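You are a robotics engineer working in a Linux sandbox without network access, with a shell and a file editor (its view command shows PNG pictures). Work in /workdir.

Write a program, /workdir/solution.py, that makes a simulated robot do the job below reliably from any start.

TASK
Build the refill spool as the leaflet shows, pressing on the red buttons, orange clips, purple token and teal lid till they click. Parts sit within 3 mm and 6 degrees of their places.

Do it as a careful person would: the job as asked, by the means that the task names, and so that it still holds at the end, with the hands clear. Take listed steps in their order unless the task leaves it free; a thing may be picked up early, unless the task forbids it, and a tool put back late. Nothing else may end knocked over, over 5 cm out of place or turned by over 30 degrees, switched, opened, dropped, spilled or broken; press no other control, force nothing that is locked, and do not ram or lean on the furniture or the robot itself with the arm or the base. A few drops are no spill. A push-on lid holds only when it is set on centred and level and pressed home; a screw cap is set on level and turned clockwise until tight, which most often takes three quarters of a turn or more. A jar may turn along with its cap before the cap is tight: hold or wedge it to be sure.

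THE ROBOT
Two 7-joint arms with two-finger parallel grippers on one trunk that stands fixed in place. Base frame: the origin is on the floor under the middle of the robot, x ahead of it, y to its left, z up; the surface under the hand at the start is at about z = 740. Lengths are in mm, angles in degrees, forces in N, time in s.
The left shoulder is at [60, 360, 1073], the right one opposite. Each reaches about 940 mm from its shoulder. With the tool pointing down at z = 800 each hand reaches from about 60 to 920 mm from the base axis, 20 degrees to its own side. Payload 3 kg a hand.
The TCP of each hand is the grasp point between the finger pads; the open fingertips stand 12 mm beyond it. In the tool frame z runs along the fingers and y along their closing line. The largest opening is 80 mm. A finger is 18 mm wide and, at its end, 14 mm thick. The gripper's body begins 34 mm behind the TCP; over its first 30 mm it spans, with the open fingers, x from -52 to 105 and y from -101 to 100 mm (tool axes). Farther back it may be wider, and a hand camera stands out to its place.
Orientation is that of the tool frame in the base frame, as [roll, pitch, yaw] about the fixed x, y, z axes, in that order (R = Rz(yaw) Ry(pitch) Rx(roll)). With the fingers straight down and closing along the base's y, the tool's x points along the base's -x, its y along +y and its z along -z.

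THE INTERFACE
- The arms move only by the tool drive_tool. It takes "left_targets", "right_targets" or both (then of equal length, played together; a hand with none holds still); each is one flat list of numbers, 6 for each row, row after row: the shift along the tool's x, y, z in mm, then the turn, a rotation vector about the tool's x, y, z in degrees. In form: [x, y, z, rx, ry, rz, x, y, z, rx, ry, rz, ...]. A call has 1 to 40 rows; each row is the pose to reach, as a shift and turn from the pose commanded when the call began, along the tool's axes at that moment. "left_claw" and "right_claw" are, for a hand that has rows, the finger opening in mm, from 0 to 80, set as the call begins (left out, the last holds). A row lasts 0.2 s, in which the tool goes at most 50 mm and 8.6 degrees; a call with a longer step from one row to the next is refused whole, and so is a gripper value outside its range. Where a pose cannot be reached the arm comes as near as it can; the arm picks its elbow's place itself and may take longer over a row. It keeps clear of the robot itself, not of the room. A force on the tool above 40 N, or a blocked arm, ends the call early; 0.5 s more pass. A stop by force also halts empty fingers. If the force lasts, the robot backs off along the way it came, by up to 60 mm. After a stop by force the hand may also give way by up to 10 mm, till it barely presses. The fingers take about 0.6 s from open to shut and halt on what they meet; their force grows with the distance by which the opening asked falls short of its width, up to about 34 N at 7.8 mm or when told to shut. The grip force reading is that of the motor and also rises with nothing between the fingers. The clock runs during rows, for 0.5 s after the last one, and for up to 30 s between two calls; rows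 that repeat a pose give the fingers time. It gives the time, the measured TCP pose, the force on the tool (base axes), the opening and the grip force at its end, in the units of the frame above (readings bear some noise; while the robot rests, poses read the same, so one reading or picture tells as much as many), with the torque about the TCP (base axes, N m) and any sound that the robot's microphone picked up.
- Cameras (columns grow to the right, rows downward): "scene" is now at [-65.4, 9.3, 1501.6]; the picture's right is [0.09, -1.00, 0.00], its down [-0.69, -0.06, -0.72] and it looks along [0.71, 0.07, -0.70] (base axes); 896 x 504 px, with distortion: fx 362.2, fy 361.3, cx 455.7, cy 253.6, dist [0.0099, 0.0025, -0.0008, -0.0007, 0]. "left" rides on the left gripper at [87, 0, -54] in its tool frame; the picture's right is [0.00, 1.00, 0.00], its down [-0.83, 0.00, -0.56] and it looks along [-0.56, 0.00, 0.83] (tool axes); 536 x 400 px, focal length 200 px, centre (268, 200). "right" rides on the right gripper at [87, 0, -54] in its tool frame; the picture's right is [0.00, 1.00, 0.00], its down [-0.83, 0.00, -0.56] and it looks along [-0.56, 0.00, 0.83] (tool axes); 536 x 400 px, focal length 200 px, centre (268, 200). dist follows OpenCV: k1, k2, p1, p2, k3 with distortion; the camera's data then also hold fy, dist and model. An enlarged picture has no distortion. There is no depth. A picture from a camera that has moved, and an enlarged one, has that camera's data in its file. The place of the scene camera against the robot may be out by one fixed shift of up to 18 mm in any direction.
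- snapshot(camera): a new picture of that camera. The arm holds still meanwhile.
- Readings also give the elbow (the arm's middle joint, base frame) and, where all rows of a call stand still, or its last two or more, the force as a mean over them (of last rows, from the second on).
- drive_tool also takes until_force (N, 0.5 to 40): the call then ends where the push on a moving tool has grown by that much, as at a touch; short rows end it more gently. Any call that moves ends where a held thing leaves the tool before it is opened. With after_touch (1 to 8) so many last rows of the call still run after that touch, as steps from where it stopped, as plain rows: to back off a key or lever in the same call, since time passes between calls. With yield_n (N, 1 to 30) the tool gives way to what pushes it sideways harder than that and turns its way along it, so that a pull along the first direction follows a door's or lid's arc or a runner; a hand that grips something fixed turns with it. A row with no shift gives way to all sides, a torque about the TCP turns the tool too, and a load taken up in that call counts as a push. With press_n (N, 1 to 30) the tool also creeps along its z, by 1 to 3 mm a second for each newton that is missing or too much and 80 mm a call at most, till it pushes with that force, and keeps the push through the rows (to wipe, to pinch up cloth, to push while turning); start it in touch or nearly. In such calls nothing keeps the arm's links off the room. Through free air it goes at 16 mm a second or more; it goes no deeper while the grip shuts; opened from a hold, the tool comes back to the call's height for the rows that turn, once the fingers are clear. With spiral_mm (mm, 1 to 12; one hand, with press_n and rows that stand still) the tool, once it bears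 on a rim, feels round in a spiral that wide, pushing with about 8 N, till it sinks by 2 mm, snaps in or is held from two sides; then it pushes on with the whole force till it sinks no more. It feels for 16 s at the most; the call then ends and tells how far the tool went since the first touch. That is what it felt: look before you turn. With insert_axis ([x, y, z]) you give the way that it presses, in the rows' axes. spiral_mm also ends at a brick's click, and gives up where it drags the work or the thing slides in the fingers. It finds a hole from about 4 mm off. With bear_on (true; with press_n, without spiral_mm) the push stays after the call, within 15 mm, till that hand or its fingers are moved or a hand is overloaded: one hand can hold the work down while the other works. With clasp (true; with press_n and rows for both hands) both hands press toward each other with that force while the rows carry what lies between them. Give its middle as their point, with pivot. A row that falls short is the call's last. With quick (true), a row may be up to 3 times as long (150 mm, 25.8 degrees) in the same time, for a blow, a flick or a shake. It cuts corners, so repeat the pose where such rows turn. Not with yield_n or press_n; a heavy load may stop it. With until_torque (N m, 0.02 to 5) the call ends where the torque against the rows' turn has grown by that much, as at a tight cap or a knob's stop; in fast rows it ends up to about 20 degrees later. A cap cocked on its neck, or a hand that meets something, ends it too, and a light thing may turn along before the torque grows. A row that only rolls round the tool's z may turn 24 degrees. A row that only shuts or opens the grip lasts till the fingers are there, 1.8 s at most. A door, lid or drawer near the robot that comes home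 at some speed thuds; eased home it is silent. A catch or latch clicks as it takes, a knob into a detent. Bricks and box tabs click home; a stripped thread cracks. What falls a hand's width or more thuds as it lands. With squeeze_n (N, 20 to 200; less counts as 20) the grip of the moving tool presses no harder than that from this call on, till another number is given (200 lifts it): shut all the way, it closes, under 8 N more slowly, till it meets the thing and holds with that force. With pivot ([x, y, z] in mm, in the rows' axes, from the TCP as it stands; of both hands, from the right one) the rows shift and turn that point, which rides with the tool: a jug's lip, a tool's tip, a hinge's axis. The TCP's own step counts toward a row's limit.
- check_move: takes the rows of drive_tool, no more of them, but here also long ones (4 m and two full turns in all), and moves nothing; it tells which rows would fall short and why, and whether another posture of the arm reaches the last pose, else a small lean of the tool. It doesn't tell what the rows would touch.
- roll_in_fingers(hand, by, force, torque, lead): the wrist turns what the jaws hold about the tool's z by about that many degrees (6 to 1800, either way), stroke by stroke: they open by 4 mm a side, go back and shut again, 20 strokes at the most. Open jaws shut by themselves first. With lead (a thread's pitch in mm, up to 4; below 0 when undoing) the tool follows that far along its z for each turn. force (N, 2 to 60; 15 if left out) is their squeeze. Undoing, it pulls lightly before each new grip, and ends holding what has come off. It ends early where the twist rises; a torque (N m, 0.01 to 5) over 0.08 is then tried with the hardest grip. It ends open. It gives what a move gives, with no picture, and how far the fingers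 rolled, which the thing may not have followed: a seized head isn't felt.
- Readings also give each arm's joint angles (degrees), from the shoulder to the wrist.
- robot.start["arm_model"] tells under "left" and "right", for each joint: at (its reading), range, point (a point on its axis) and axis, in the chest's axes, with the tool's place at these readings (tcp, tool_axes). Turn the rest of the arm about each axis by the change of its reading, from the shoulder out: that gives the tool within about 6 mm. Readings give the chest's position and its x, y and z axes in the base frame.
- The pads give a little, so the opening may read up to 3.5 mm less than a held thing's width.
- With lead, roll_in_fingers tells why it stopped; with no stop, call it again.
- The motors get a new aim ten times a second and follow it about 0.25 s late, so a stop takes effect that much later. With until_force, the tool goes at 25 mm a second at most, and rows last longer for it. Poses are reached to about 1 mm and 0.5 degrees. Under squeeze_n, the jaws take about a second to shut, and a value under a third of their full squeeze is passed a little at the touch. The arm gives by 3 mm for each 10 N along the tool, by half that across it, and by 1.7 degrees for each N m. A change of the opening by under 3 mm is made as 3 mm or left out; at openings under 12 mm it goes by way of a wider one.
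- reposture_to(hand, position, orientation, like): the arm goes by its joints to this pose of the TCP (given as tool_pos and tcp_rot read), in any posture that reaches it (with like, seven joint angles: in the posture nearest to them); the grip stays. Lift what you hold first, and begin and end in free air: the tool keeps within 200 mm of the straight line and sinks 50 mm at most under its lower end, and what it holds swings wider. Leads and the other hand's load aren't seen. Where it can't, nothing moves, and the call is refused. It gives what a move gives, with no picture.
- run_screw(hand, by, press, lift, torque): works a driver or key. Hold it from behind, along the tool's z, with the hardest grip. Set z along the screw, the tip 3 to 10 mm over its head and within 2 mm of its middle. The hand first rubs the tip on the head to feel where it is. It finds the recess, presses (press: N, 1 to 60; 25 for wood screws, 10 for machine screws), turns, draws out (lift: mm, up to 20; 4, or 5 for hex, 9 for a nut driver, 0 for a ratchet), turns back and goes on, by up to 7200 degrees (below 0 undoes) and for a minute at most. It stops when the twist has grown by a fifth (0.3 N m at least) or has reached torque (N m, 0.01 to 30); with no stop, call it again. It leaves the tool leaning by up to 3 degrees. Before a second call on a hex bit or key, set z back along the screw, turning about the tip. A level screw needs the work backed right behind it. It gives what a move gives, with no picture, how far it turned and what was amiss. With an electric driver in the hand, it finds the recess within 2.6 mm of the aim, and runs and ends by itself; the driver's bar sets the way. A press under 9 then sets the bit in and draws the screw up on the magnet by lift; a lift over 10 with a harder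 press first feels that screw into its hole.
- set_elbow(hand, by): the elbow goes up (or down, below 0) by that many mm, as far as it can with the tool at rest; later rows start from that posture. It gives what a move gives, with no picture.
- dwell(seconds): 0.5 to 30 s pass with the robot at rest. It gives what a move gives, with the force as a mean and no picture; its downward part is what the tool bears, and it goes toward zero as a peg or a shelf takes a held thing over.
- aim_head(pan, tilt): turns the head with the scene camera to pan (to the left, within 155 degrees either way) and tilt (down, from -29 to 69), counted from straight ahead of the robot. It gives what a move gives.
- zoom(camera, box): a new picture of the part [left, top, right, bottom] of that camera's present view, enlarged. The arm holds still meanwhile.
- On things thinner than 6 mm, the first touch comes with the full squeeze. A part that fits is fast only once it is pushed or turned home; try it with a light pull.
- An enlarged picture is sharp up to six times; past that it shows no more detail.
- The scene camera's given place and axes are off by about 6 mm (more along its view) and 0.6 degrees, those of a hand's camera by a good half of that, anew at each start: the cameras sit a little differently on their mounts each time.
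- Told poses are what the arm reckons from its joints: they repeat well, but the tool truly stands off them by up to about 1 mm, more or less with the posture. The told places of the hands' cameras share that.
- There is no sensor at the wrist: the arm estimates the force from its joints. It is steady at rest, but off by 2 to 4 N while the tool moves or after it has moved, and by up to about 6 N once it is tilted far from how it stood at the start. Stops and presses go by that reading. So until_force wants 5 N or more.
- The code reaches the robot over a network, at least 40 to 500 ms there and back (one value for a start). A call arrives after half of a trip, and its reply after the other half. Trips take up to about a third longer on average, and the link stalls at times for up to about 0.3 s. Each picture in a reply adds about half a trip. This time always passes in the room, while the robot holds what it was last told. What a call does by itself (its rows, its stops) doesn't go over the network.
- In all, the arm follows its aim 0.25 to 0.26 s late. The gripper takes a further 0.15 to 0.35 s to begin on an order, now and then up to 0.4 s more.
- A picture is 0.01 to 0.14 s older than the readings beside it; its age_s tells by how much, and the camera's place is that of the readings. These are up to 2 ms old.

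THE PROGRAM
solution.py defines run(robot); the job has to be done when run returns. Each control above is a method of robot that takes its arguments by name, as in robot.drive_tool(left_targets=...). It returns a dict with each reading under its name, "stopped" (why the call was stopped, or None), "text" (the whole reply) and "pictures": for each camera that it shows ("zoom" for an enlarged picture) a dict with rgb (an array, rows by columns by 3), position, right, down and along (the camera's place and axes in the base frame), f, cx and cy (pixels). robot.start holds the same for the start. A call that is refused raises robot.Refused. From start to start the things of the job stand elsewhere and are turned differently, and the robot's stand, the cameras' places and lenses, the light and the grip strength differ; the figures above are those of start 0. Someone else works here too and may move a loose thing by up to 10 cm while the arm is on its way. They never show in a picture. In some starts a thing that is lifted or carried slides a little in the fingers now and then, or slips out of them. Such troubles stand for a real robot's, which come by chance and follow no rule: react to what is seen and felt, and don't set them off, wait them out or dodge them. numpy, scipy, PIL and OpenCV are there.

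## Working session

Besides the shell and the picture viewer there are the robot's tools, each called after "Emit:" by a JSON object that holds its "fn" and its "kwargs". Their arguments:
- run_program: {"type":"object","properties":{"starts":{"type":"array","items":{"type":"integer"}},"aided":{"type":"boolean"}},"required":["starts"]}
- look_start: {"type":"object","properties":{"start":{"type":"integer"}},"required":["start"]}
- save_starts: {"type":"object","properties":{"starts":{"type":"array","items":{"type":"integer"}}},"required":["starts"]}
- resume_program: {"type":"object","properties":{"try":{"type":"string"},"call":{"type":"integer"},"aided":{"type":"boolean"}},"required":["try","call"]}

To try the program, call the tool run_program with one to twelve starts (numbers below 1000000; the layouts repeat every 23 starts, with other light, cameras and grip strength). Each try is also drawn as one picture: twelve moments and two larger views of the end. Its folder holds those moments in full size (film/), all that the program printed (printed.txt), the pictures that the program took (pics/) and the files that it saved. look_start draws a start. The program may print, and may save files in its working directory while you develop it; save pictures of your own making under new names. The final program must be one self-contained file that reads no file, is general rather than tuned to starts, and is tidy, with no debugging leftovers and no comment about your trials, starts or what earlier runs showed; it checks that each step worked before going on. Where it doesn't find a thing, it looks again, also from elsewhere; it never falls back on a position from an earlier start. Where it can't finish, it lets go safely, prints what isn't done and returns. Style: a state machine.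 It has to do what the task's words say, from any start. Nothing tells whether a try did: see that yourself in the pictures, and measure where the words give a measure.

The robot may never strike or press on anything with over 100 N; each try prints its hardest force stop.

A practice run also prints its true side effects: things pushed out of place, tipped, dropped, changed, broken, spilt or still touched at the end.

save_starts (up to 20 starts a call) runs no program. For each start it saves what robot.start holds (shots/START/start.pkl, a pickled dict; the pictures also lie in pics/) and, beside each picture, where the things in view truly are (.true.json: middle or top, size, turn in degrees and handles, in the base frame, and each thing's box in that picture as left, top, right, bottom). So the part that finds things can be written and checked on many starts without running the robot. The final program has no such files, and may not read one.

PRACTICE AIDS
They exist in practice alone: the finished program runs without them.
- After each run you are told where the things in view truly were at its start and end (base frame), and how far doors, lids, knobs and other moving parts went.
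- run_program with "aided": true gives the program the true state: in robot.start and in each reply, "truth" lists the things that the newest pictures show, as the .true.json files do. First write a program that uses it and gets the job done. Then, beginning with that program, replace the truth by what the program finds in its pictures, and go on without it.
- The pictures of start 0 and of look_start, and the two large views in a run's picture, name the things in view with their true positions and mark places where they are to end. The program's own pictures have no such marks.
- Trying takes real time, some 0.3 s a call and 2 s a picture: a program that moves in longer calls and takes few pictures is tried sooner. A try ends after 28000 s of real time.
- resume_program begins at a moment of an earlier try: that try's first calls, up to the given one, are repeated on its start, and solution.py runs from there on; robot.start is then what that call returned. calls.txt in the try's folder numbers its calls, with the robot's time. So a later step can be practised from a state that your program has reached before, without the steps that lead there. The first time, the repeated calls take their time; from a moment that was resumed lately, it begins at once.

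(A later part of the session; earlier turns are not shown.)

```bash
cd /workdir; ls; wc -l src/*; cat src/10_basics.py src/20_parts.py
```

```text
dev
pics
runs
shots
solution.py
src
start0
  102 src/10_basics.py
  249 src/20_parts.py
  382 src/30_vision.py
  227 src/40_arm.py
  354 src/50_bench.py
  347 src/60_job.py
 1661 total
"""Build the refill spool as its leaflet shows.

A state machine takes the parts in the leaflet's order. Each part is found with the
scene camera, measured with a hand camera, carried to the spool, felt into its place,
pressed where it has to click, and checked. Lengths are in mm, angles in degrees.
"""
from copy import copy
from dataclasses import dataclass, field
from enum import Enum, auto
from itertools import product

import cv2
import numpy as np
from scipy.spatial.transform import Rotation

UP = np.array([0.0, 0.0, 1.0])
WORK_AREA = np.array([[500, -480], [1050, 660]])    # corners of what the hands can get at


class Setback(Exception):
    """Something did not go as planned; the job looks again and makes a new plan."""


# ---------------------------------------------------------------- geometry

def vec(*values):
    return np.array(values, float)


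def norm(vectors):
    return np.linalg.norm(vectors, axis=-1)


def heading(angle):
    return vec(np.cos(np.radians(angle)), np.sin(np.radians(angle)), 0)


def bearing(vector):
    return np.degrees(np.arctan2(vector[1], vector[0]))


def wrap(angle, period=360):
    return (angle + period / 2) % period - period / 2


def spin(yaw):
    cos, sin, _ = heading(yaw)
    return np.array([[cos, -sin, 0], [sin, cos, 0], [0, 0, 1]])


def turn(rotvec):
    return cv2.Rodrigues(np.radians(np.asarray(rotvec, float)))[0]


def turn_between(first, second):
    return Rotation.from_matrix(first.T @ second).as_rotvec(degrees=True)


def pose(x, y, z, yaw=0.0):
    """A part's pose: the middle of its underside, its yaw, and its tilt about x and y."""
    return vec(x, y, z, yaw, 0, 0)


def attitude(at):
    return turn([at[4], at[5], 0]) @ spin(at[3])


def place(points, at):
    """Points of a part's own frame in the base frame."""
    return points @ attitude(at).T + at[:3]


def compose(at, relative):
    """A pose in the frame of an upright one, in the base frame."""
    tilt = spin(at[3])[:2, :2] @ relative[4:]
    return vec(*(at[:3] + spin(at[3]) @ relative[:3]), at[3] + relative[3], *tilt)


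def relative_to(at, other):
    return compose(pose(0, 0, 0, -at[3]), other - pose(*at[:3]))


def tool_axes(yaw, lean=0.0):
    """Fingers down, camera toward yaw; a lean swings the fingers toward the camera's side."""
    return spin(yaw) @ np.diag([1.0, -1.0, -1.0]) @ turn([0, lean, 0])


def adjust(misses, values, prior, spread, scale):
    """Robust least squares: the values, within about spread of prior, that miss the least."""
    free = np.flatnonzero(spread)
    pull = 1 / np.asarray(spread, float)[free] ** 2
    values = values.copy()
    for _ in range(4):
        miss = misses(values)
        slope = np.column_stack([(misses(values + step) - miss) * 1e3
                                 for step in np.eye(len(values))[free] / 1e3])
        weighted = slope.T / (scale ** 2 + miss ** 2)
        values[free] -= np.linalg.solve(weighted @ slope + np.diag(pull),
                                        weighted @ miss + pull * (values - prior)[free])
    return values


# ---------------------------------------------------------------- the parts

# Weights of red, green and blue under which an edge of that colour is a step of about 1.
TINTS = {
    "white": vec(1, 0, 0) / 60,
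    "dark": vec(0, 0, -1) / 30,
    "black": vec(-1, -1, -1) / 60,
    "red": vec(2, -1, -1) / 80,
    "orange": vec(1, 0, -1) / 40,
    "teal": vec(-1, 4, -3) / 90,
    "purple": vec(1, -2, 1) / 60,
}
QUARTERS = (0, 90, 180, 270)
DIAGONALS = (45, 135, 225, 315)
ALL_ROUND = tuple(range(0, 360, 15))


def ring(radius, z=0.0, count=48):
    return np.array([radius * heading(a) + z * UP for a in np.arange(count) * 360 / count])


def turned(*profile):
    return np.vstack([ring(radius, z) for radius, z in profile])


def block(xs, ys, zs):
    return np.array(list(product(xs, ys, zs)), float)


def tube(inner, outer, top):
    return [(x, y, 0.55 * (outer - inner), top) for x, y, _ in ring((inner + outer) / 2, 0, 32)]


def mark(tint, points, outward, facing=UP):
    """Rows of a point on an edge, the way that its tint falls, its face's normal, and the tint."""
    return np.hstack(np.broadcast_arrays(points, outward, facing, TINTS[tint]))


def round_mark(tint, radius, centre, count, hole=False, facing=UP):
    outward = ring(1, 0, count)
    return mark(tint, centre + radius * outward, -outward if hole else outward, facing)


def box_mark(tint, length, width, centre, yaw=0.0, hole=False):
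    outward = np.repeat(ring(1, 0, 4), 6, axis=0)
    along = np.cross(UP, outward) * np.tile(np.linspace(-0.75, 0.75, 6), 4)[:, None]
    points = (outward + along) * (length / 2, width / 2, 0)
    return mark(tint, points @ spin(yaw).T + centre, outward @ spin(yaw + 180 * hole).T)


@dataclass(frozen=True)
class Grip:
    """A way to hold a part, in its own frame; the fingers close square to yaw."""
    yaw: float
    width: float
    tips: float
    x: float = 0.0
    y: float = 0.0
    cost: float = 0.0


def wall_grips(angles, radius, width, tips):
    return [Grip(angle + side, width, tips, *(radius * heading(angle))[:2])
            for angle in angles for side in (-90, 90)]


@dataclass(eq=False)
class Kind:
    name: str
    colours: tuple
    solids: list              # convex pieces, as their corners
    columns: list             # (x, y, radius, top) of upright cylinders that cover it
    grips: list
    entry: float              # height over its seat at which it meets what guides it
    deep_grips: list = None   # safer ones that serve only to move it about the table
    outline: str = None       # tint of its outline, where that is sharp
    marks: list = field(default_factory=list)
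    symmetry: float = 0       # turn after which it looks the same; 0 if it is round
    oblong: bool = False      # whether its outline shows how it is turned
    release: float = 0        # height over its seat at which the fingers have to let go
    press_radius: float = 0   # how far from its middle the fingertips can press on it
    clicks: bool = False

    def __post_init__(self):
        self.corners = np.vstack(self.solids)
        self.middle = (self.corners.min(0) + self.corners.max(0)) / 2
        self.height = self.corners[:, 2].max()
        self.radius = norm(self.corners[:, :2]).max()
        self.large = self.radius > 50
        self.span = norm(self.corners - self.middle).max()
        self.deep_grips = self.deep_grips or self.grips
        self.marks = np.vstack([np.empty((0, 12)), *self.marks])


def pin_hole(tint):
    return round_mark(tint, 3.3, 0.3 * UP, 24, hole=True, facing=-UP)


def stave_piece(first, last):
    return np.array([radius * heading(angle) + (-40, 0, z) for radius in (33.3, 47.1)
                     for angle in np.linspace(first, last, 3) for z in (0, 45.8)])


PLATE = turned((88, 0), (88, 4))
PLATE_MARKS = [round_mark("white", 88, 3.3 * UP, 96)] + [
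    round_mark("white", 6.2, 66 * heading(a) + 4 * UP, 16, hole=True) for a in DIAGONALS]
BETWEEN_PINS = [angle + off for angle in DIAGONALS for off in (0, -15, 15)]

BASE = Kind(
    "post flange", ("white",),
    solids=[PLATE] + [block((37, 43), (-7, 7), (4, 62)) @ spin(a) for a in QUARTERS],
    columns=[(0, 0, 88, 4)] + [(*(40 * heading(a))[:2], 7, 62) for a in QUARTERS],
    marks=PLATE_MARKS + [round_mark("white", 25.75, 4 * UP, 24, hole=True)],
    grips=wall_grips(QUARTERS, 40, 6, 28), symmetry=90, entry=0)
STAVE = Kind(
    "hub stave", ("dark",), outline="dark",
    solids=[stave_piece(a, a + 13.9) for a in np.arange(5) * 13.9 - 34.75],
    columns=[(*(40 * heading(a) - (40, 0, 0))[:2], 7.5, 46) for a in range(-28, 29, 8)],
    marks=[box_mark("black", 6.5, 14.7, 45.8 * UP)] * 2,
    grips=[Grip(side, 15, tips, -0.6, cost=cost)
           for side in (-90, 90) for tips, cost in ((24, 0), (33, 2))],
    symmetry=360, oblong=True, entry=58)
COIL = Kind(
    "refill coil", ("purple", "white"), outline="purple",
    solids=[turned((76, 0), (77.5, 1.5), (77.5, 42.5), (76, 44))], columns=[(0, 0, 78, 44)],
    marks=[round_mark("purple", 50.5, 44 * UP, 96, hole=True)] + [
        box_mark("white", 26, 9, 64 * heading(a) + 44 * UP, a)[np.r_[6:12, 18:24]]
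        for a in DIAGONALS],
    grips=wall_grips(BETWEEN_PINS, 62.7, 30.5, 26), symmetry=90, entry=46, release=22,
    press_radius=63)
COLLAR = Kind(
    "collar flange", ("white",),
    solids=[PLATE, turned((29, 4), (29, 16))], columns=[(0, 0, 88, 4)] + tube(24, 29, 16),
    marks=PLATE_MARKS + [
        round_mark("white", 3.4, 40 * heading(a) + 4 * UP, 8, hole=True) for a in QUARTERS] + [
        box_mark("orange", 15.1, 26.4, vec(x, 0, 4)) for x in (-73, 73)] + [
        box_mark("orange", 12, 23.3, vec(x, 0, 4), hole=True) for x in (-73, 73)] + [
        round_mark("white", 13.15, vec(0, -70, 4), 16, hole=True),
        round_mark("white", 11.85, vec(0, -70, 4), 16)],
    grips=[Grip(a, 58, 6) for a in BETWEEN_PINS], symmetry=360, entry=12)
BUTTON = Kind(
    "lock button", ("red",), outline="red",
    solids=[turned((7.5, 0), (7.5, 11), (5.5, 13))], columns=[(0, 0, 7.5, 13)],
    marks=[pin_hole("red")],
    grips=[Grip(a, 15, 2.5) for a in ALL_ROUND], entry=8, clicks=True)
SLEEVE = Kind(
    "drier sleeve", ("teal",), outline="teal",
    solids=[turned((25.3, 0), (25.3, 52)), turned((28, 52), (28, 61.2), (27.3, 61.9))],
    columns=tube(22.5, 28, 62),
    grips=[Grip(a, 56, 54.5) for a in ALL_ROUND], deep_grips=[Grip(a, 56, 46) for a in ALL_ROUND],
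    entry=52)
CARTRIDGE = Kind(
    "silica gel cartridge", ("orange", "white"),
    solids=[turned((21.5, 0), (21.5, 41), (20.8, 41.7)), turned((7, 41), (7, 52), (6, 53))],
    columns=[(0, 0, 21.1, 41), (0, 0, 7, 53)],
    marks=[mark("orange", ring(21.3, z, 64), way * UP, ring(1, 0, 64)) for z, way in ((5, -1), (36.2, 1))]
    + [round_mark("white", 21.4, 41 * UP, 32), round_mark("orange", 20, 0 * UP, 48, facing=-UP)],
    grips=[Grip(a, 14, 43.5) for a in ALL_ROUND], deep_grips=[Grip(a, 42, 22) for a in ALL_ROUND],
    entry=59, release=26)
LID = Kind(
    "vented lid", ("teal",), outline="teal",
    solids=[turned((21.5, 0), (21.5, 4)), turned((28, 4), (28, 12), (27, 13))], columns=[(0, 0, 28, 13)],
    marks=[round_mark("teal", 1.9, 9 * heading(a) + 13 * UP, 6, hole=True)
           for a in range(0, 360, 60)],
    grips=[Grip(a, 56, 5) for a in ALL_ROUND], deep_grips=[Grip(a, 56, 2.5) for a in ALL_ROUND],
    symmetry=60, entry=4, clicks=True)
TOKEN = Kind(
    "purple token", ("purple",), outline="purple",
    solids=[turned((12.1, 0), (12.1, 8.2), (10.1, 10.2))], columns=[(0, 0, 12, 10)],
    marks=[pin_hole("purple")],
    grips=[Grip(a, 24, 2.5) for a in ALL_ROUND], entry=6, clicks=True)
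CLIP = Kind(
    "strand clip", ("orange",), outline="red",
    solids=[block((-5.8, 5.8), (-11.8, 11.8), (0.2, 7))] + [
        block((-5.8, 5.8), (side, 11.8 * side), (6, 12.8)) for side in (-1, 1)],
    marks=[pin_hole("red")] + [
        mark("red", block(np.linspace(-5, 5, 12), [side], [12.8]), vec(0, -side, 0)) for side in (-1, 1)],
    columns=[(0, y, 7.5, 13) for y in (-6, 0, 6)],
    grips=[Grip(a, 12 if a % 180 else 24, 2.5) for a in QUARTERS],
    symmetry=180, oblong=True, entry=6, clicks=True)

# The leaflet's steps: each kind with its seats, in the frame of the post flange.
LEAFLET = [
    (STAVE, [pose(*(40 * heading(a))[:2], 4, a) for a in QUARTERS]),
    (COIL, [pose(0, 0, 4)]),
    (COLLAR, [pose(0, 0, 50)]),
    (BUTTON, [pose(*(40 * heading(a))[:2], 54) for a in QUARTERS]),
    (SLEEVE, [pose(0, 0, 14)]),
    (CARTRIDGE, [pose(0, 0, 17.5)]),
    (LID, [pose(0, 0, 72)]),
    (TOKEN, [pose(0, -70, 54)]),
    (CLIP, [pose(-73, 0, 54), pose(73, 0, 54)]),
]


@dataclass(eq=False)
class Part:
    kind: Kind
    at: np.ndarray

    def solids(self):
        return [place(solid, self.at) for solid in self.kind.solids]

    def middle(self):
        return place(self.kind.middle, self.at)

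    def tilt(self):
        return abs(wrap(norm(self.at[4:])))

    def columns(self):
        if self.tilt() > 5:
            corners, middle = place(self.kind.corners, self.at), self.middle()[:2]
            return np.array([(*middle, norm(corners[:, :2] - middle).max(), corners[:, 2].max())])
        own = np.array(self.kind.columns, float)
        tops = place(own[:, [0, 1, 3]], self.at)
        return np.c_[tops[:, :2], own[:, 2], tops[:, 2]]

    def level_grips(self):
        """The grips that close along a level line, however the part lies or leans."""
        kind, axes = self.kind, attitude(self.at)
        lines = [(heading(grip.yaw + 90), grip.width,
                  vec(grip.x, grip.y, grip.tips + 6) if kind.large else kind.middle)
                 for grip in kind.deep_grips]
        if not kind.large:
            lines += [(line, np.ptp(kind.corners @ line), kind.middle)
                      for line in (UP, -UP, heading(90), heading(-90))]
        bottom = place(kind.corners, self.at)[:, 2].min()
        for line, width, point in lines:
            slope = abs((axes @ line)[2])
            sink = min(6, place(point, self.at)[2] - bottom - 2)
            x, y, tips = point - sink * axes[2]
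            if slope < 0.45:
                yield Grip(bearing(axes @ line) - 90 - self.at[3], width, tips, x, y, 150 * slope ** 2)


def assembly(fitted):
    """The post flange with the parts that are fitted to it, as one kind to look for."""
    parts = [Part(BASE, pose(0, 0, 0))] + fitted
    kinds = [part.kind for part in parts]
    marks = [np.c_[place(part.kind.marks[:, :3], part.at),
                   part.kind.marks[:, 3:6] @ spin(part.at[3]).T, part.kind.marks[:, 6:]]
             for part in parts if part.kind in (BASE, COLLAR)]
    pins = [turned((3, 50), (3, 60.7), (1.7, 62))[::3] + 40 * heading(a) for a in QUARTERS]
    pins_stand_out = COIL in kinds and COLLAR not in kinds
    return Kind("spool", ("white",), solids=pins, outline="white" if pins_stand_out else None,
                columns=np.vstack([part.columns() for part in parts]), marks=marks,
                grips=[], entry=0, symmetry=360 if COLLAR in kinds else 90)
```

```bash
cd /workdir; cat src/30_vision.py
```

```text
# ---------------------------------------------------------------- seeing

HUES = {"table": (213, 14), "red": (0, 11), "orange": (27, 14), "teal": (176, 18),
        "purple": (279, 26)}
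# How far a fit may take each number of a pose from its guess.
UPRIGHT = vec(10, 10, 0, 20, 0, 0)
FLOATING = vec(30, 30, 30, 20, 0, 0)
TUMBLED = vec(30, 30, 30, 20, 20, 20)


def camera_axes(picture):
    axes = np.column_stack([picture["right"], picture["down"], picture["along"]])
    return Rotation.from_matrix(axes).as_matrix()


class View:
    """A picture and its camera. Pixels that are known to show something else can be hidden."""

    def __init__(self, picture, mount):
        self.rgb = cv2.GaussianBlur(picture["rgb"].astype(np.float32), (0, 0), 0.9)
        self.focal, self.centre = picture["f"], vec(picture["cx"], picture["cy"]) - 0.5
        self.told = np.array(picture["position"], float), camera_axes(picture)
        self.clear = np.ones(self.rgb.shape[:2], np.uint8)
        self.screens = np.empty((0, 4))     # upright cylinders that may stand before a part
        self.masks = {}
        self.remount(mount)

    def remount(self, mount):
        """Shift and turn the camera off its told pose, along its own axes."""
        position, axes = self.told
        self.position, self.axes = position + axes @ mount[:3], axes @ turn(mount[3:6])

    def reframe(self, origin, axes):
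        """From now on, take points in another frame."""
        self.position, self.axes = (self.position - origin) @ axes, axes.T @ self.axes

    def project(self, points):
        seen = (points - self.position) @ self.axes
        return self.focal * seen[..., :2] / np.maximum(seen[..., 2:], 5) + self.centre

    def on_level(self, pixels, z):
        rays = np.c_[(pixels - self.centre) / self.focal, np.ones(len(pixels))] @ self.axes.T
        return self.position + rays * ((z - self.position[2]) / np.minimum(rays[:, 2:], -1e-3))

    def pixels_per_mm(self, point):
        return self.focal / norm(point - self.position)

    def paint(self, image, solid, value, margin):
        hull = cv2.convexHull(np.round(self.project(solid)).astype(np.int32))
        cv2.fillConvexPoly(image, hull, value)
        cv2.polylines(image, [hull], True, value, 2 * margin + 1)

    def hide(self, solids, margin=1):
        for solid in solids:
            self.paint(self.clear, solid, 0, margin)

    def mask(self, *colours):
        if not self.masks:
            hue, saturation, value = cv2.split(cv2.cvtColor(self.rgb / 255, cv2.COLOR_RGB2HSV))
            chroma = saturation * value
            vivid = (saturation > 0.28) & (chroma > 0.07)
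            plain = {name: vivid & (abs(wrap(hue - middle)) < half)
                     for name, (middle, half) in HUES.items()}
            light = np.median(value[plain["table"]]) if plain["table"].any() else 0.5
            plain["dark"] = (value < 0.5 * light) & (chroma < 0.16 * light)
            plain["white"] = ~vivid & (value > 0.6 * light)
            plain["table"] &= ~plain["dark"]
            self.masks = {(name,): mask.astype(np.uint8) for name, mask in plain.items()}
        if colours not in self.masks:
            self.masks[colours] = np.max([self.masks[name,] for name in colours], axis=0)
        return self.masks[colours]


def mosaic(tiles, mount):
    """One view out of several enlarged pictures of the scene camera."""
    focal = max(tile["f"] for tile in tiles)
    corners = np.array([(corner - vec(tile["cx"], tile["cy"])) * focal / tile["f"]
                        for tile in tiles for corner in ((0, 0), tile["rgb"].shape[1::-1])])
    centre = -corners.min(0) - 0.5
    size = tuple(int(side) for side in np.ptp(corners, axis=0))
    rgb = np.zeros((size[1], size[0], 3), np.uint8)
    covered = np.zeros(rgb.shape[:2], np.uint8)
    for tile in tiles:
        scale = focal / tile["f"]
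        shift = centre - scale * vec(tile["cx"] - 0.5, tile["cy"] - 0.5)
        warp = np.c_[scale * np.eye(2), shift]
        cv2.warpAffine(tile["rgb"], warp, size, rgb, borderMode=cv2.BORDER_TRANSPARENT)
        covered |= cv2.warpAffine(np.ones(tile["rgb"].shape[:2], np.uint8), warp, size)
    view = View(tiles[0] | {"rgb": rgb, "f": focal, "cx": centre[0] + 0.5, "cy": centre[1] + 0.5}, mount)
    view.clear &= covered
    return view


def zoom_box(picture, points):
    """The box of a camera's whole picture that holds these points, with the picture's shape."""
    seen = (points - picture["position"]) @ camera_axes(picture)
    pixels = picture["f"] * seen[:, :2] / np.maximum(seen[:, 2:], 5) + (picture["cx"], picture["cy"])
    size = vec(*picture["rgb"].shape[1::-1])
    low, high = np.clip(pixels.min(0), 0, size), np.clip(pixels.max(0), 0, size)
    half = size / 2 * max(((high - low) / size).max(), 1 / 6)
    middle = np.clip((low + high) / 2, half, size - half)
    return [int(round(side)) for side in np.r_[middle - half, middle + half]]


def lookup(image, pixels):
    """The image's values at an array of rows by columns by (u, v); 0 outside the picture."""
    if not pixels.size:
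        return np.zeros(pixels.shape[:2] + image.shape[2:], image.dtype)
    how = cv2.INTER_NEAREST if image.dtype == np.uint8 else cv2.INTER_LINEAR
    return cv2.remap(image, pixels.astype(np.float32), None, how)


def silhouette(view, kind, at, count):
    """Points of the part's own frame along its outline in the view, and the outward normals."""
    rims = []
    for solid in kind.solids:
        pixels = view.project(place(solid, at))
        order = cv2.convexHull(pixels.astype(np.float32), returnPoints=False)[:, 0]
        order = np.append(order, order[0])
        sides = np.diff(pixels[order], axis=0)
        normals = sides[:, ::-1] * (1, -1) / np.maximum(norm(sides), 1e-6)[:, None]
        rims.append((solid[order], pixels[order], normals, np.r_[0, np.cumsum(norm(sides))]))
    spacing = max(rim[3][-1] for rim in rims) / count
    points, outward = [], []
    for corners, _, normals, run in rims:
        stations = np.arange(spacing / 2, run[-1], spacing)
        own = np.column_stack([np.interp(stations, run, axis) for axis in corners.T])
        normal = normals[np.searchsorted(run, stations) - 1]
        beyond = view.project(place(own, at)) + 0.5 * normal
        free = np.ones(len(own), bool)
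        for _, pixels, walls, _ in rims:
            free &= (beyond @ walls.T - (pixels[:-1] * walls).sum(1)).max(1) > 0
        points.append(own[free])
        outward.append(normal[free])
    return np.vstack(points), np.vstack(outward)


def screened(points, eye, columns):
    """Which of the points lie behind upright cylinders, seen from the eye."""
    ray = (eye - points)[:, None]
    toward = columns[:, :2] - points[:, None, :2]
    above = columns[:, 3] - points[:, 2:]
    nearest = (toward * ray[..., :2]).sum(2) / np.maximum(norm(ray[..., :2]) ** 2, 1e-6)
    nearest = np.clip(nearest, 0, above / ray[..., 2])
    return ((norm(toward - nearest[..., None] * ray[..., :2]) < columns[:, 2]) & (above > 1)).any(1)


def edges(view, kind, at):
    """The part's edges in the view: points of its own frame, normals in the picture, tints."""
    own_eye = (view.position - at[:3]) @ attitude(at)
    points, _, facing, _ = np.split(kind.marks, 4, axis=1)
    shown = ((own_eye - points) * facing).sum(1) > 0.1 * norm(own_eye - points)
    on_top = shown & (facing[:, 2] > 0)
    shown[on_top] = ~screened(points[on_top], own_eye, np.array(kind.columns, float))
    points, outward, facing, tints = np.split(kind.marks[shown], 4, axis=1)
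    along = view.project(place(points + 0.01 * np.cross(facing, outward), at))
    along -= view.project(place(points, at))
    normals = along[:, ::-1] * (-1, 1) / np.maximum(norm(along), 1e-9)[:, None]
    if kind.outline:
        rim, rim_normals = silhouette(view, kind, at, 90)
        points, normals = np.vstack([points, rim]), np.vstack([normals, rim_normals])
        tints = np.vstack([tints, np.tile(TINTS[kind.outline], (len(rim), 1))])
    shown = ~screened(place(points, at), view.position, view.screens)
    return points[shown], normals[shown], tints[shown]


def edge_scores(view, kind, at, shifts, step):
    """How well the part's edges show in the view, for each of the shifts from this pose."""
    points, normals, tints = edges(view, kind, at)
    pixels = view.project(place(points, at) + shifts[:, None])
    aside = normals * max(1.2, 0.8 * step * view.pixels_per_mm(at[:3]))
    inner, outer = pixels - aside, pixels + aside
    rise = ((lookup(view.rgb, inner) - lookup(view.rgb, outer)) * tints).sum(2)
    return share(np.clip(rise, 0, 1), lookup(view.clear, inner) & lookup(view.clear, outer))


def patch_scores(view, kind, at, shifts, step):
    """How well the part's outline bounds its colours against the table, for each shift."""
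    points, normals = silhouette(view, kind, at, 40)
    pixels = view.project(place(points, at) + shifts[:, None])
    aside = normals * max(1.5, 0.8 * step * view.pixels_per_mm(at[:3]))
    inner, outer = pixels - aside, pixels + aside
    fits = lookup(view.mask(*kind.colours), inner) & lookup(view.mask("table"), outer)
    return share(fits, lookup(view.clear, inner) & lookup(view.clear, outer))


def share(good, clear):
    """The good share of the samples in each row, where a hidden one counts a quarter."""
    return (good * clear).sum(-1) / np.maximum((0.25 + 0.75 * clear).sum(-1), 1)


def search(view, kind, around, reach, step, turns=(0,), scores=edge_scores):
    """The best score and pose on a grid of shifts and turns."""
    line = np.arange(-(reach // step), reach // step + 1) * step
    shifts = block(line, line, [0])
    best = 0, around
    for yaw in turns:
        at = around + pose(0, 0, 0, yaw)
        score = scores(view, kind, at, shifts, step)
        if score.max() > best[0]:
            best = score.max(), at + pose(*shifts[score.argmax()])
    return best


class Match:
    """Where the edges of a part show in a view, looked for within reach pixels of a pose."""

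    def __init__(self, view, kind, at, reach):
        points, normals, tints = edges(view, kind, at)
        pixels = view.project(place(points, at))
        offsets = np.arange(-np.ceil(reach) - 2, np.ceil(reach) + 3)
        path = pixels[:, None] + normals[:, None] * offsets[:, None]
        level = (lookup(view.rgb, path) * tints[:, None]).sum(2)
        fall = level[:, :-2] - level[:, 2:]
        peaks = (fall[:, 1:-1] >= fall[:, :-2]) & (fall[:, 1:-1] > fall[:, 2:])
        nearness = np.exp(-0.5 * (offsets[2:-2] / reach) ** 2)
        index = (peaks * fall[:, 1:-1] * nearness).argmax(1)
        row = np.arange(len(points))
        before, peak, after = (fall[row, index + k] for k in range(3))
        offset = offsets[index + 2] + (after - before) / np.maximum(
            2 * (2 * peak - before - after), 1e-6)
        self.view = view
        self.clear = lookup(view.clear, path).all(1)
        self.good = self.clear & peaks[row, index] & (peak > 0.2)
        self.points, self.normals = points[self.good], normals[self.good]
        self.pixels = (pixels + normals * offset[:, None])[self.good]

    def misses(self, at):
        return ((self.view.project(place(self.points, at)) - self.pixels) * self.normals).sum(1)

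    def hits(self, at):
        near = self.good.copy()
        near[near] = abs(self.misses(at)) < max(1, 0.4 * self.view.pixels_per_mm(at[:3]))
        return near

    def quality(self, at):
        return share(self.hits(at), self.clear)


def refine(views, kind, at, slack, spread):
    """The quality and pose of the best fit to the edges, starting up to slack mm off."""
    prior = at
    spread = np.array(spread, float) * (1, 1, 1, kind.symmetry > 0, 1, 1)
    scale = views[0].pixels_per_mm(at[:3])
    for reach in (slack, slack / 2, slack / 4, 0.4, 0.4):
        reach = max(reach * scale, 2)
        matches = [Match(view, kind, at, reach) for view in views]
        at = adjust(lambda at: np.concatenate([match.misses(at) for match in matches]),
                    at, prior, spread, reach / 4)
    return np.mean([match.quality(at) for match in matches]), at


def locate(view, kind, around, reach, spread=UPRIGHT, swing=12):
    """The quality and pose of the best fit within reach and swing of a guess."""
    turns = range(-swing, swing + 1, 6) if kind.oblong else (0,)
    at = search(view, kind, around, reach, np.clip(reach / 10, 1.5, 4), turns)[1]
    if kind.symmetry and not kind.oblong:
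        at = refine([view], kind, at, 5, spread * (1, 1, 1, 0, 1, 1))[1]
        at = search(view, kind, at, 0, 1.5, range(-swing, swing + 1, 2))[1]
    return refine([view], kind, at, 2.5, spread)


def orient(view, kind, at, spread=UPRIGHT):
    """The best fit close to a place, whichever way round the part is."""
    period, swing = (180, 18) if kind.oblong else (90, 46)
    fits = [locate(view, kind, at + pose(0, 0, 0, yaw), 8, spread, swing)
            for yaw in range(0, kind.symmetry or 1, period)]
    return max(fits, key=lambda fit: fit[0])


def detect(view, kind, count, table, spread=UPRIGHT):
    """Up to count parts of a kind that stand on the table, the likeliest first."""
    cell, step = 60, 3
    turns = range(0, kind.symmetry, 15) if kind.oblong else (0,)
    beside_table = cv2.dilate(view.mask("table"), np.ones((13, 13)))
    rows, columns = np.nonzero(view.mask(kind.colours[0]) & view.clear & beside_table)
    spots = view.on_level(np.c_[columns, rows], table + kind.height / 2)[:, :2]
    spots = spots[((spots > WORK_AREA[0]) & (spots < WORK_AREA[1])).all(1)]
    cells, sizes = np.unique(np.round(spots / cell) * cell, axis=0, return_counts=True)
    cells = [pose(*spot, table) for spot, size in zip(cells, sizes)
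             if size > 15 * view.pixels_per_mm(vec(*spot, table))]

    def best_in(spot):
        return search(view, kind, spot, 0.7 * cell, step, turns, patch_scores)

    best, found = [best_in(spot) for spot in cells], []
    while best and len(found) < count:
        score, at = max(best, key=lambda fit: fit[0])
        if score < 0.45:
            break
        found.append(Part(kind, orient(view, kind, at, spread)[1]))
        view.hide(Part(kind, at).solids() + found[-1].solids())
        best = [best_in(spot) if norm((fit[1] - at)[:2]) < 2 * kind.radius + cell else fit
                for spot, fit in zip(cells, best)]
    return found


def unexplained(view, kind, known, near):
    """The mask of a kind's colour, less what the known parts account for."""
    explained = np.zeros_like(view.clear)
    for part in known:
        for solid in part.solids():
            view.paint(explained, solid, int(part.kind.colours[0] == kind.colours[0]), 2)
    speck = np.ones((int(2 * view.pixels_per_mm(near)) + 1,) * 2)
    return cv2.morphologyEx(view.mask(kind.colours[0]) & view.clear & ~explained, cv2.MORPH_OPEN, speck)


def patch_middle(view, mask, kind, near):
    """The middle of the patch of a mask that could be a part at about that point, if there is one."""
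    pixels, middle, scale = np.argwhere(mask)[:, ::-1], view.project(near), view.pixels_per_mm(near)
    for _ in range(4):
        patch = pixels[norm(pixels - middle) < (kind.span + 8) * scale]
        if len(patch) < 0.2 * kind.radius * kind.height * scale ** 2:
            return None
        middle = patch.mean(0)
    return middle


def triangulate(views, pixels, near):
    """The point that is seen at these pixels; with too few of them it stays close to near."""
    def misses(point):
        return np.concatenate([view.project(point) - pixel
                               for view, pixel in zip(views, pixels) if pixel is not None])

    return adjust(misses, near, near, (30, 30, 30), 30)


def resting_poses(views, kind, middle):
    """Fits of a part with about that middle, in the likeliest ways that it can lie or lean."""
    step = max(kind.radius, kind.height / 2) / 4
    shifts = step * block(*[(-1, 0, 1)] * 3)
    rough = []
    for tilt in (0, 15, 35, 60, 90, 135, 180):
        for way in range(0, 360, 30) if tilt % 180 else [0]:
            turns = range(0, kind.symmetry, 90 if 40 < tilt < 180 else 30) if kind.oblong else [0]
            for yaw in turns:
                at = vec(0, 0, 0, way + yaw, *(tilt * heading(way))[:2])
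                at[:3] = middle - place(kind.middle, at)
                scores = sum(edge_scores(view, kind, at, shifts, step) for view in views)
                rough.append((scores.max(), at + pose(*shifts[scores.argmax()])))
    rough.sort(key=lambda fit: -fit[0])
    return [refine(views, kind, at, 1.5 * step, TUMBLED) for _, at in rough[:24]]


def evidence(views, kind, at):
    """The points of a part's edges that show where a pose has them, less half of those that don't."""
    matches = [Match(view, kind, at, 2) for view in views]
    return sum(1.5 * match.hits(at).sum() - 0.5 * match.clear.sum() for match in matches)


def sighting(view, part, reach):
    """The part's edges in the view of a camera that is not calibrated yet, and its seeming pose."""
    quality, at = max((locate(view, part.kind, part.at + pose(0, 0, rise), reach, FLOATING)
                       for rise in (0, -12, 12)), key=lambda fit: fit[0])
    if quality < 0.5:
        raise Setback(f"the {part.kind.name} is not where it was seen")
    return Match(view, part.kind, at, 2), at


def calibrate(sightings, mount, spread, pose_spread):
    """The camera's mount that best explains pairs of a match and its part, and how well it does.

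    The parts' poses are adjusted along with it, within pose_spread.
    """
    parts = list(dict.fromkeys(part for _, part in sightings))
    prior = np.concatenate([mount] + [part.at for part in parts])
    spread = np.concatenate([spread] + [pose_spread] * len(parts))

    def misses(values):
        for part, at in zip(parts, values[6:].reshape(-1, 6)):
            part.at = at.copy()
        for match, _ in sightings:
            match.view.remount(values)
        return np.concatenate([match.misses(part.at) for match, part in sightings])

    values = prior
    for scale in (30, 8, 2, 0.5):
        values = adjust(misses, values, prior, spread, scale)
    misses(values)
    return values[:6], min(match.quality(part.at) for match, part in sightings)
```

```bash
cd /workdir; cat src/40_arm.py
```

```text
# ---------------------------------------------------------------- the arms

FINGER_TIP = 12.0        # how far the fingertips stand beyond the TCP
FULL_STRETCH = 708.0     # shoulder to wrist, a little short of a straight elbow
UTMOST_STRETCH = 717.0   # the same, for fetching a part that lies far out
YAW_RANGE = 145.0        # either way from the middle of the last joint's range
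REST_POSTURE = [-12, -27, -20, 156, -12, 50, -22]
HAND_CAMERA = {"position": vec(87, 0, -54), "right": (0, 1, 0), "down": (-0.83, 0, -0.56),
               "along": (-0.56, 0, 0.83), "f": 200, "cx": 268, "cy": 200,
               "rgb": np.empty((400, 536))}
HAND_BODY = np.vstack([
    block(np.linspace(-20, 20, 6), np.linspace(-101, 101, 26), [-34]),
    block((-31, 31), np.linspace(-101, 101, 26), (-45, -65, -85, -105)),
    block((-55, -42), (-17, 0, 17), (-44, -64)),
    block(np.linspace(72, 107, 5), (-15, 0, 15), [-46]),
    ring(50, -120, 24), ring(50, -160, 24)])


def stance(point, yaw, lean=0.0):
    """A pose of the tool: the TCP, the way that its camera faces from there, and its lean."""
    return vec(*point, yaw, lean)


def raised(at, by):
    return at + by * np.eye(len(at))[2]


def looking_at(point, yaw, height):
    """The stance that looks down on a point from the side toward yaw."""
    return stance(point + height * UP + (0.68 * (height + 54) - 87) * heading(yaw), yaw)


def finger_points(opening):
    near = opening / 2
    one = np.vstack([block((-9, 0, 9), near + vec(0, 7, 14), (FINGER_TIP, -5)),
                     block((-11, 0, 11), near + vec(20, 25), (-20, -30))])
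    return one, one * (1, -1, 1)


def hand_points(at, opening):
    return np.vstack([HAND_BODY, *finger_points(opening)]) @ tool_axes(*at[3:]).T + at[:3]


def eye(at):
    """Where the hand's camera is at a stance."""
    return at[:3] + tool_axes(*at[3:]) @ HAND_CAMERA["position"]


def rise_over(points, columns, margin=0):
    """How far the points have to rise to be over all the columns that are within margin."""
    aside = norm(points[:, None, :2] - columns[:, :2]) - columns[:, 2]
    return (columns[:, 3] - points[:, None, 2])[aside < margin].max(initial=-np.inf)


def gaps(points, columns):
    """How far the points stay from upright cylinders, below 0 inside one."""
    aside = norm(points[:, None, :2] - columns[:, :2]) - columns[:, 2]
    return np.maximum(aside, points[:, None, 2] - columns[:, 3])


class Arm:
    def __init__(self, robot, side):
        self.robot, self.side = robot, side
        sign = 1 if side == "left" else -1
        self.shoulder = vec(60, 360 * sign, 1073)
        self.middle_yaw = 180 - 45 * sign
        self.rest = stance((380, 550 * sign, 1000), 180)
        self.mount = np.zeros(6)
        self.clicks = 0
        self.read(robot.start)
        self.aim = self.point.copy(), self.axes
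        self.goal = self.unwound(stance(self.point, self.yaw))

    def read(self, reply):
        self.point = np.array(reply[self.side + "_tool_pos"], float)
        self.axes = Rotation.from_euler("xyz", reply[self.side + "_tcp_rot"], degrees=True).as_matrix()
        self.yaw = bearing(self.axes[:, 1]) + 90
        self.elbow = np.array(reply[self.side + "_elbow"], float)
        self.width = reply[self.side + "_width"]
        self.clicks += "snap" in reply.get("heard", "")

    def wrist(self, at):
        """The middle of the wrist at a stance."""
        along = tool_axes(*at[3:])[:, 2]
        flange = at[:3] - 207 * along
        outward = flange - self.shoulder
        outward -= along * (outward @ along)
        return flange - 88 * outward / norm(outward)

    def stretch(self, at):
        return norm(self.wrist(at) - self.shoulder)

    def twist(self, at):
        return wrap(at[3] - self.middle_yaw - bearing(at[:3] - self.shoulder))

    def unwound(self, at):
        yaw = self.middle_yaw + bearing(at[:3] - self.shoulder) + self.twist(at)
        return stance(at[:3], yaw, at[4])

    def reaches(self, at):
        limit = UTMOST_STRETCH if at[4] > 35 else FULL_STRETCH
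        return self.stretch(at) <= limit and abs(self.twist(at)) <= YAW_RANGE

    def drawn_in(self, at, stretch=FULL_STRETCH - 5):
        """The stance, moved level toward the shoulder as far as it takes to be within stretch."""
        at = at.copy()
        while self.stretch(at) > stretch:
            at[:3] -= 4 * heading(bearing(at[:3] - self.shoulder))
        return at

    def clearance(self, at, opening, columns):
        """The least gap between the hand, with its wrist, and the columns."""
        columns = columns[norm(columns[:, :2] - at[:2]) - columns[:, 2] < 150 + 4 * abs(at[4])]
        return min(gaps(hand_points(at, opening), columns).min(initial=99),
                   gaps(self.wrist(at)[None], columns).min(initial=199) - 70)

    def drive(self, stances, opening=None, **options):
        """Run through the stances, one a row. Tells why the call was stopped, if it was."""
        point, axes = self.aim
        rows = [np.r_[(at[:3] - point) @ axes, turn_between(axes, tool_axes(*at[3:]))]
                for at in stances]
        options[self.side + "_targets"] = [float(value) for value in np.concatenate(rows)]
        if opening is not None:
            options[self.side + "_claw"] = float(np.clip(opening, 0, 80))
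        reply = self.robot.drive_tool(**options)
        self.read(reply)
        self.goal = stances[-1].copy()
        if reply["stopped"]:
            self.goal[2] = self.point[2]
        self.aim = self.goal[:3].copy(), tool_axes(*self.goal[3:])
        if "left the tool" in (reply["stopped"] or ""):
            raise Setback(f"a part has slipped out of the {self.side} hand")
        return reply["stopped"]

    def settle(self):
        """In free air the tool stands where it is aimed, bar the joints' friction."""
        point, axes = self.aim
        miss, twist = self.point - point, turn_between(axes, self.axes)
        if norm(miss) > 10 or norm(twist) > 4:
            raise Setback(f"the {self.side} hand did not get where it was sent")
        self.aim = (point + miss * np.where(abs(miss) > 1.6, 1, 0.3),
                    axes @ turn(twist * np.where(abs(twist) > 1, 1, 0.1)))

    def follow(self, stances, opening=None, step=45):
        """Move through free air, by way of the stances."""
        way = np.array([stance(self.aim[0], *self.goal[3:]), *stances])
        legs = np.diff(way, axis=0)
        run = np.r_[0, np.cumsum(np.maximum(norm(legs[:, :3]) / step, norm(legs[:, 3:]) / 7.5))]
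        count = int(np.ceil(run[-1]))
        stations = np.r_[(np.arange(count) + 0.5) / max(count, 1), 1, 1, 1] * run[-1]
        rows = np.column_stack([np.interp(stations, run, axis) for axis in way.T])
        for first in range(0, len(rows), 40):
            stopped = self.drive(rows[first:first + 40], opening)
            if stopped:
                raise Setback(f"the {self.side} hand was stopped: {stopped}")
        self.settle()

    def go(self, at, opening=None, step=45):
        self.follow([self.unwound(at)], opening, step)

    def resume(self):
        """Take up the measured pose after a move that ended somewhere else."""
        lean = bearing((-self.axes[2, 2], self.axes[:, 2] @ heading(self.yaw)))
        self.goal = self.unwound(stance(self.point, self.yaw, lean))
        self.aim = self.point.copy(), self.axes

    def travel(self, at, height, opening=None, step=45):
        """Go up to the height, across, and down; the hand turns well short of the table's back."""
        def lifted(low):
            return raised(low, max(0, height - low[2]))

        if self.goal[2] < height - 3:
            self.go(lifted(self.goal), step=step)
        if abs(self.unwound(at)[3] - self.goal[3]) + abs(at[4] - self.goal[4]) > 20:
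            for end in (self.goal, lifted(at)):
                beyond = norm((end - stance(self.shoulder, 0))[:2]) - 790
                if beyond > 0:
                    self.go(end - stance((beyond + 20) * heading(bearing(end[:3] - self.shoulder)), 0), step=step)
        self.go(lifted(at), opening, step)
        if at[2] < height:
            self.go(at, step=step)

    def park(self, height):
        """Go out of the scene camera's view, and put the elbow back if it has wandered."""
        if norm((self.goal - self.rest)[:3]) > 5:
            self.travel(self.rest, height)
        if abs(self.elbow[1] - self.shoulder[1]) > 35:
            self.read(self.robot.reposture_to(hand=self.side, position=self.rest[:3].tolist(),
                                              orientation=[180, 0, 180], like=REST_POSTURE))
            self.resume()

    def feel_round(self, radius):
        """Search in a spiral, pressing lightly, until what is under the hand sinks in."""
        self.drive([self.goal], press_n=10, spiral_mm=radius)
        self.resume()

    def push(self, force):
        """Press down on what the hand touches with that force, and ease off."""
        at = self.goal.copy()
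        self.drive([raised(at, -depth) for depth in np.arange(2, 31, 2)], until_force=force)
        self.drive([stance((*at[:2], self.point[2]), *at[3:])])

    def set_fingers(self, opening):
        self.drive([stance(self.aim[0], *self.goal[3:])], opening)

    def lower(self, z, force=8, step=4):
        """Feel straight down to z. Tells whether the hand met something."""
        at = self.goal.copy()
        for _ in range(4):
            before = self.point[2]
            count = int(np.clip(np.ceil((self.aim[0][2] - z) / step), 1, 40))
            levels = np.linspace(self.aim[0][2], z, count + 1)[1:]
            if not self.drive([stance((*at[:2], level), *at[3:]) for level in levels], until_force=force):
                return False
            if before - self.point[2] < 1:
                break
            step = min(step, 2)
        return True

    def picture(self, points):
        """An enlarged view of the points from the hand's camera, with the fingers hidden."""
        box = zoom_box(HAND_CAMERA, (points - self.point) @ self.axes)
        view = View(self.robot.zoom(camera=self.side, box=box)["pictures"]["zoom"], self.mount)
        view.hide([finger @ self.axes.T + self.point for finger in finger_points(self.width)], 4)
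        return view
```

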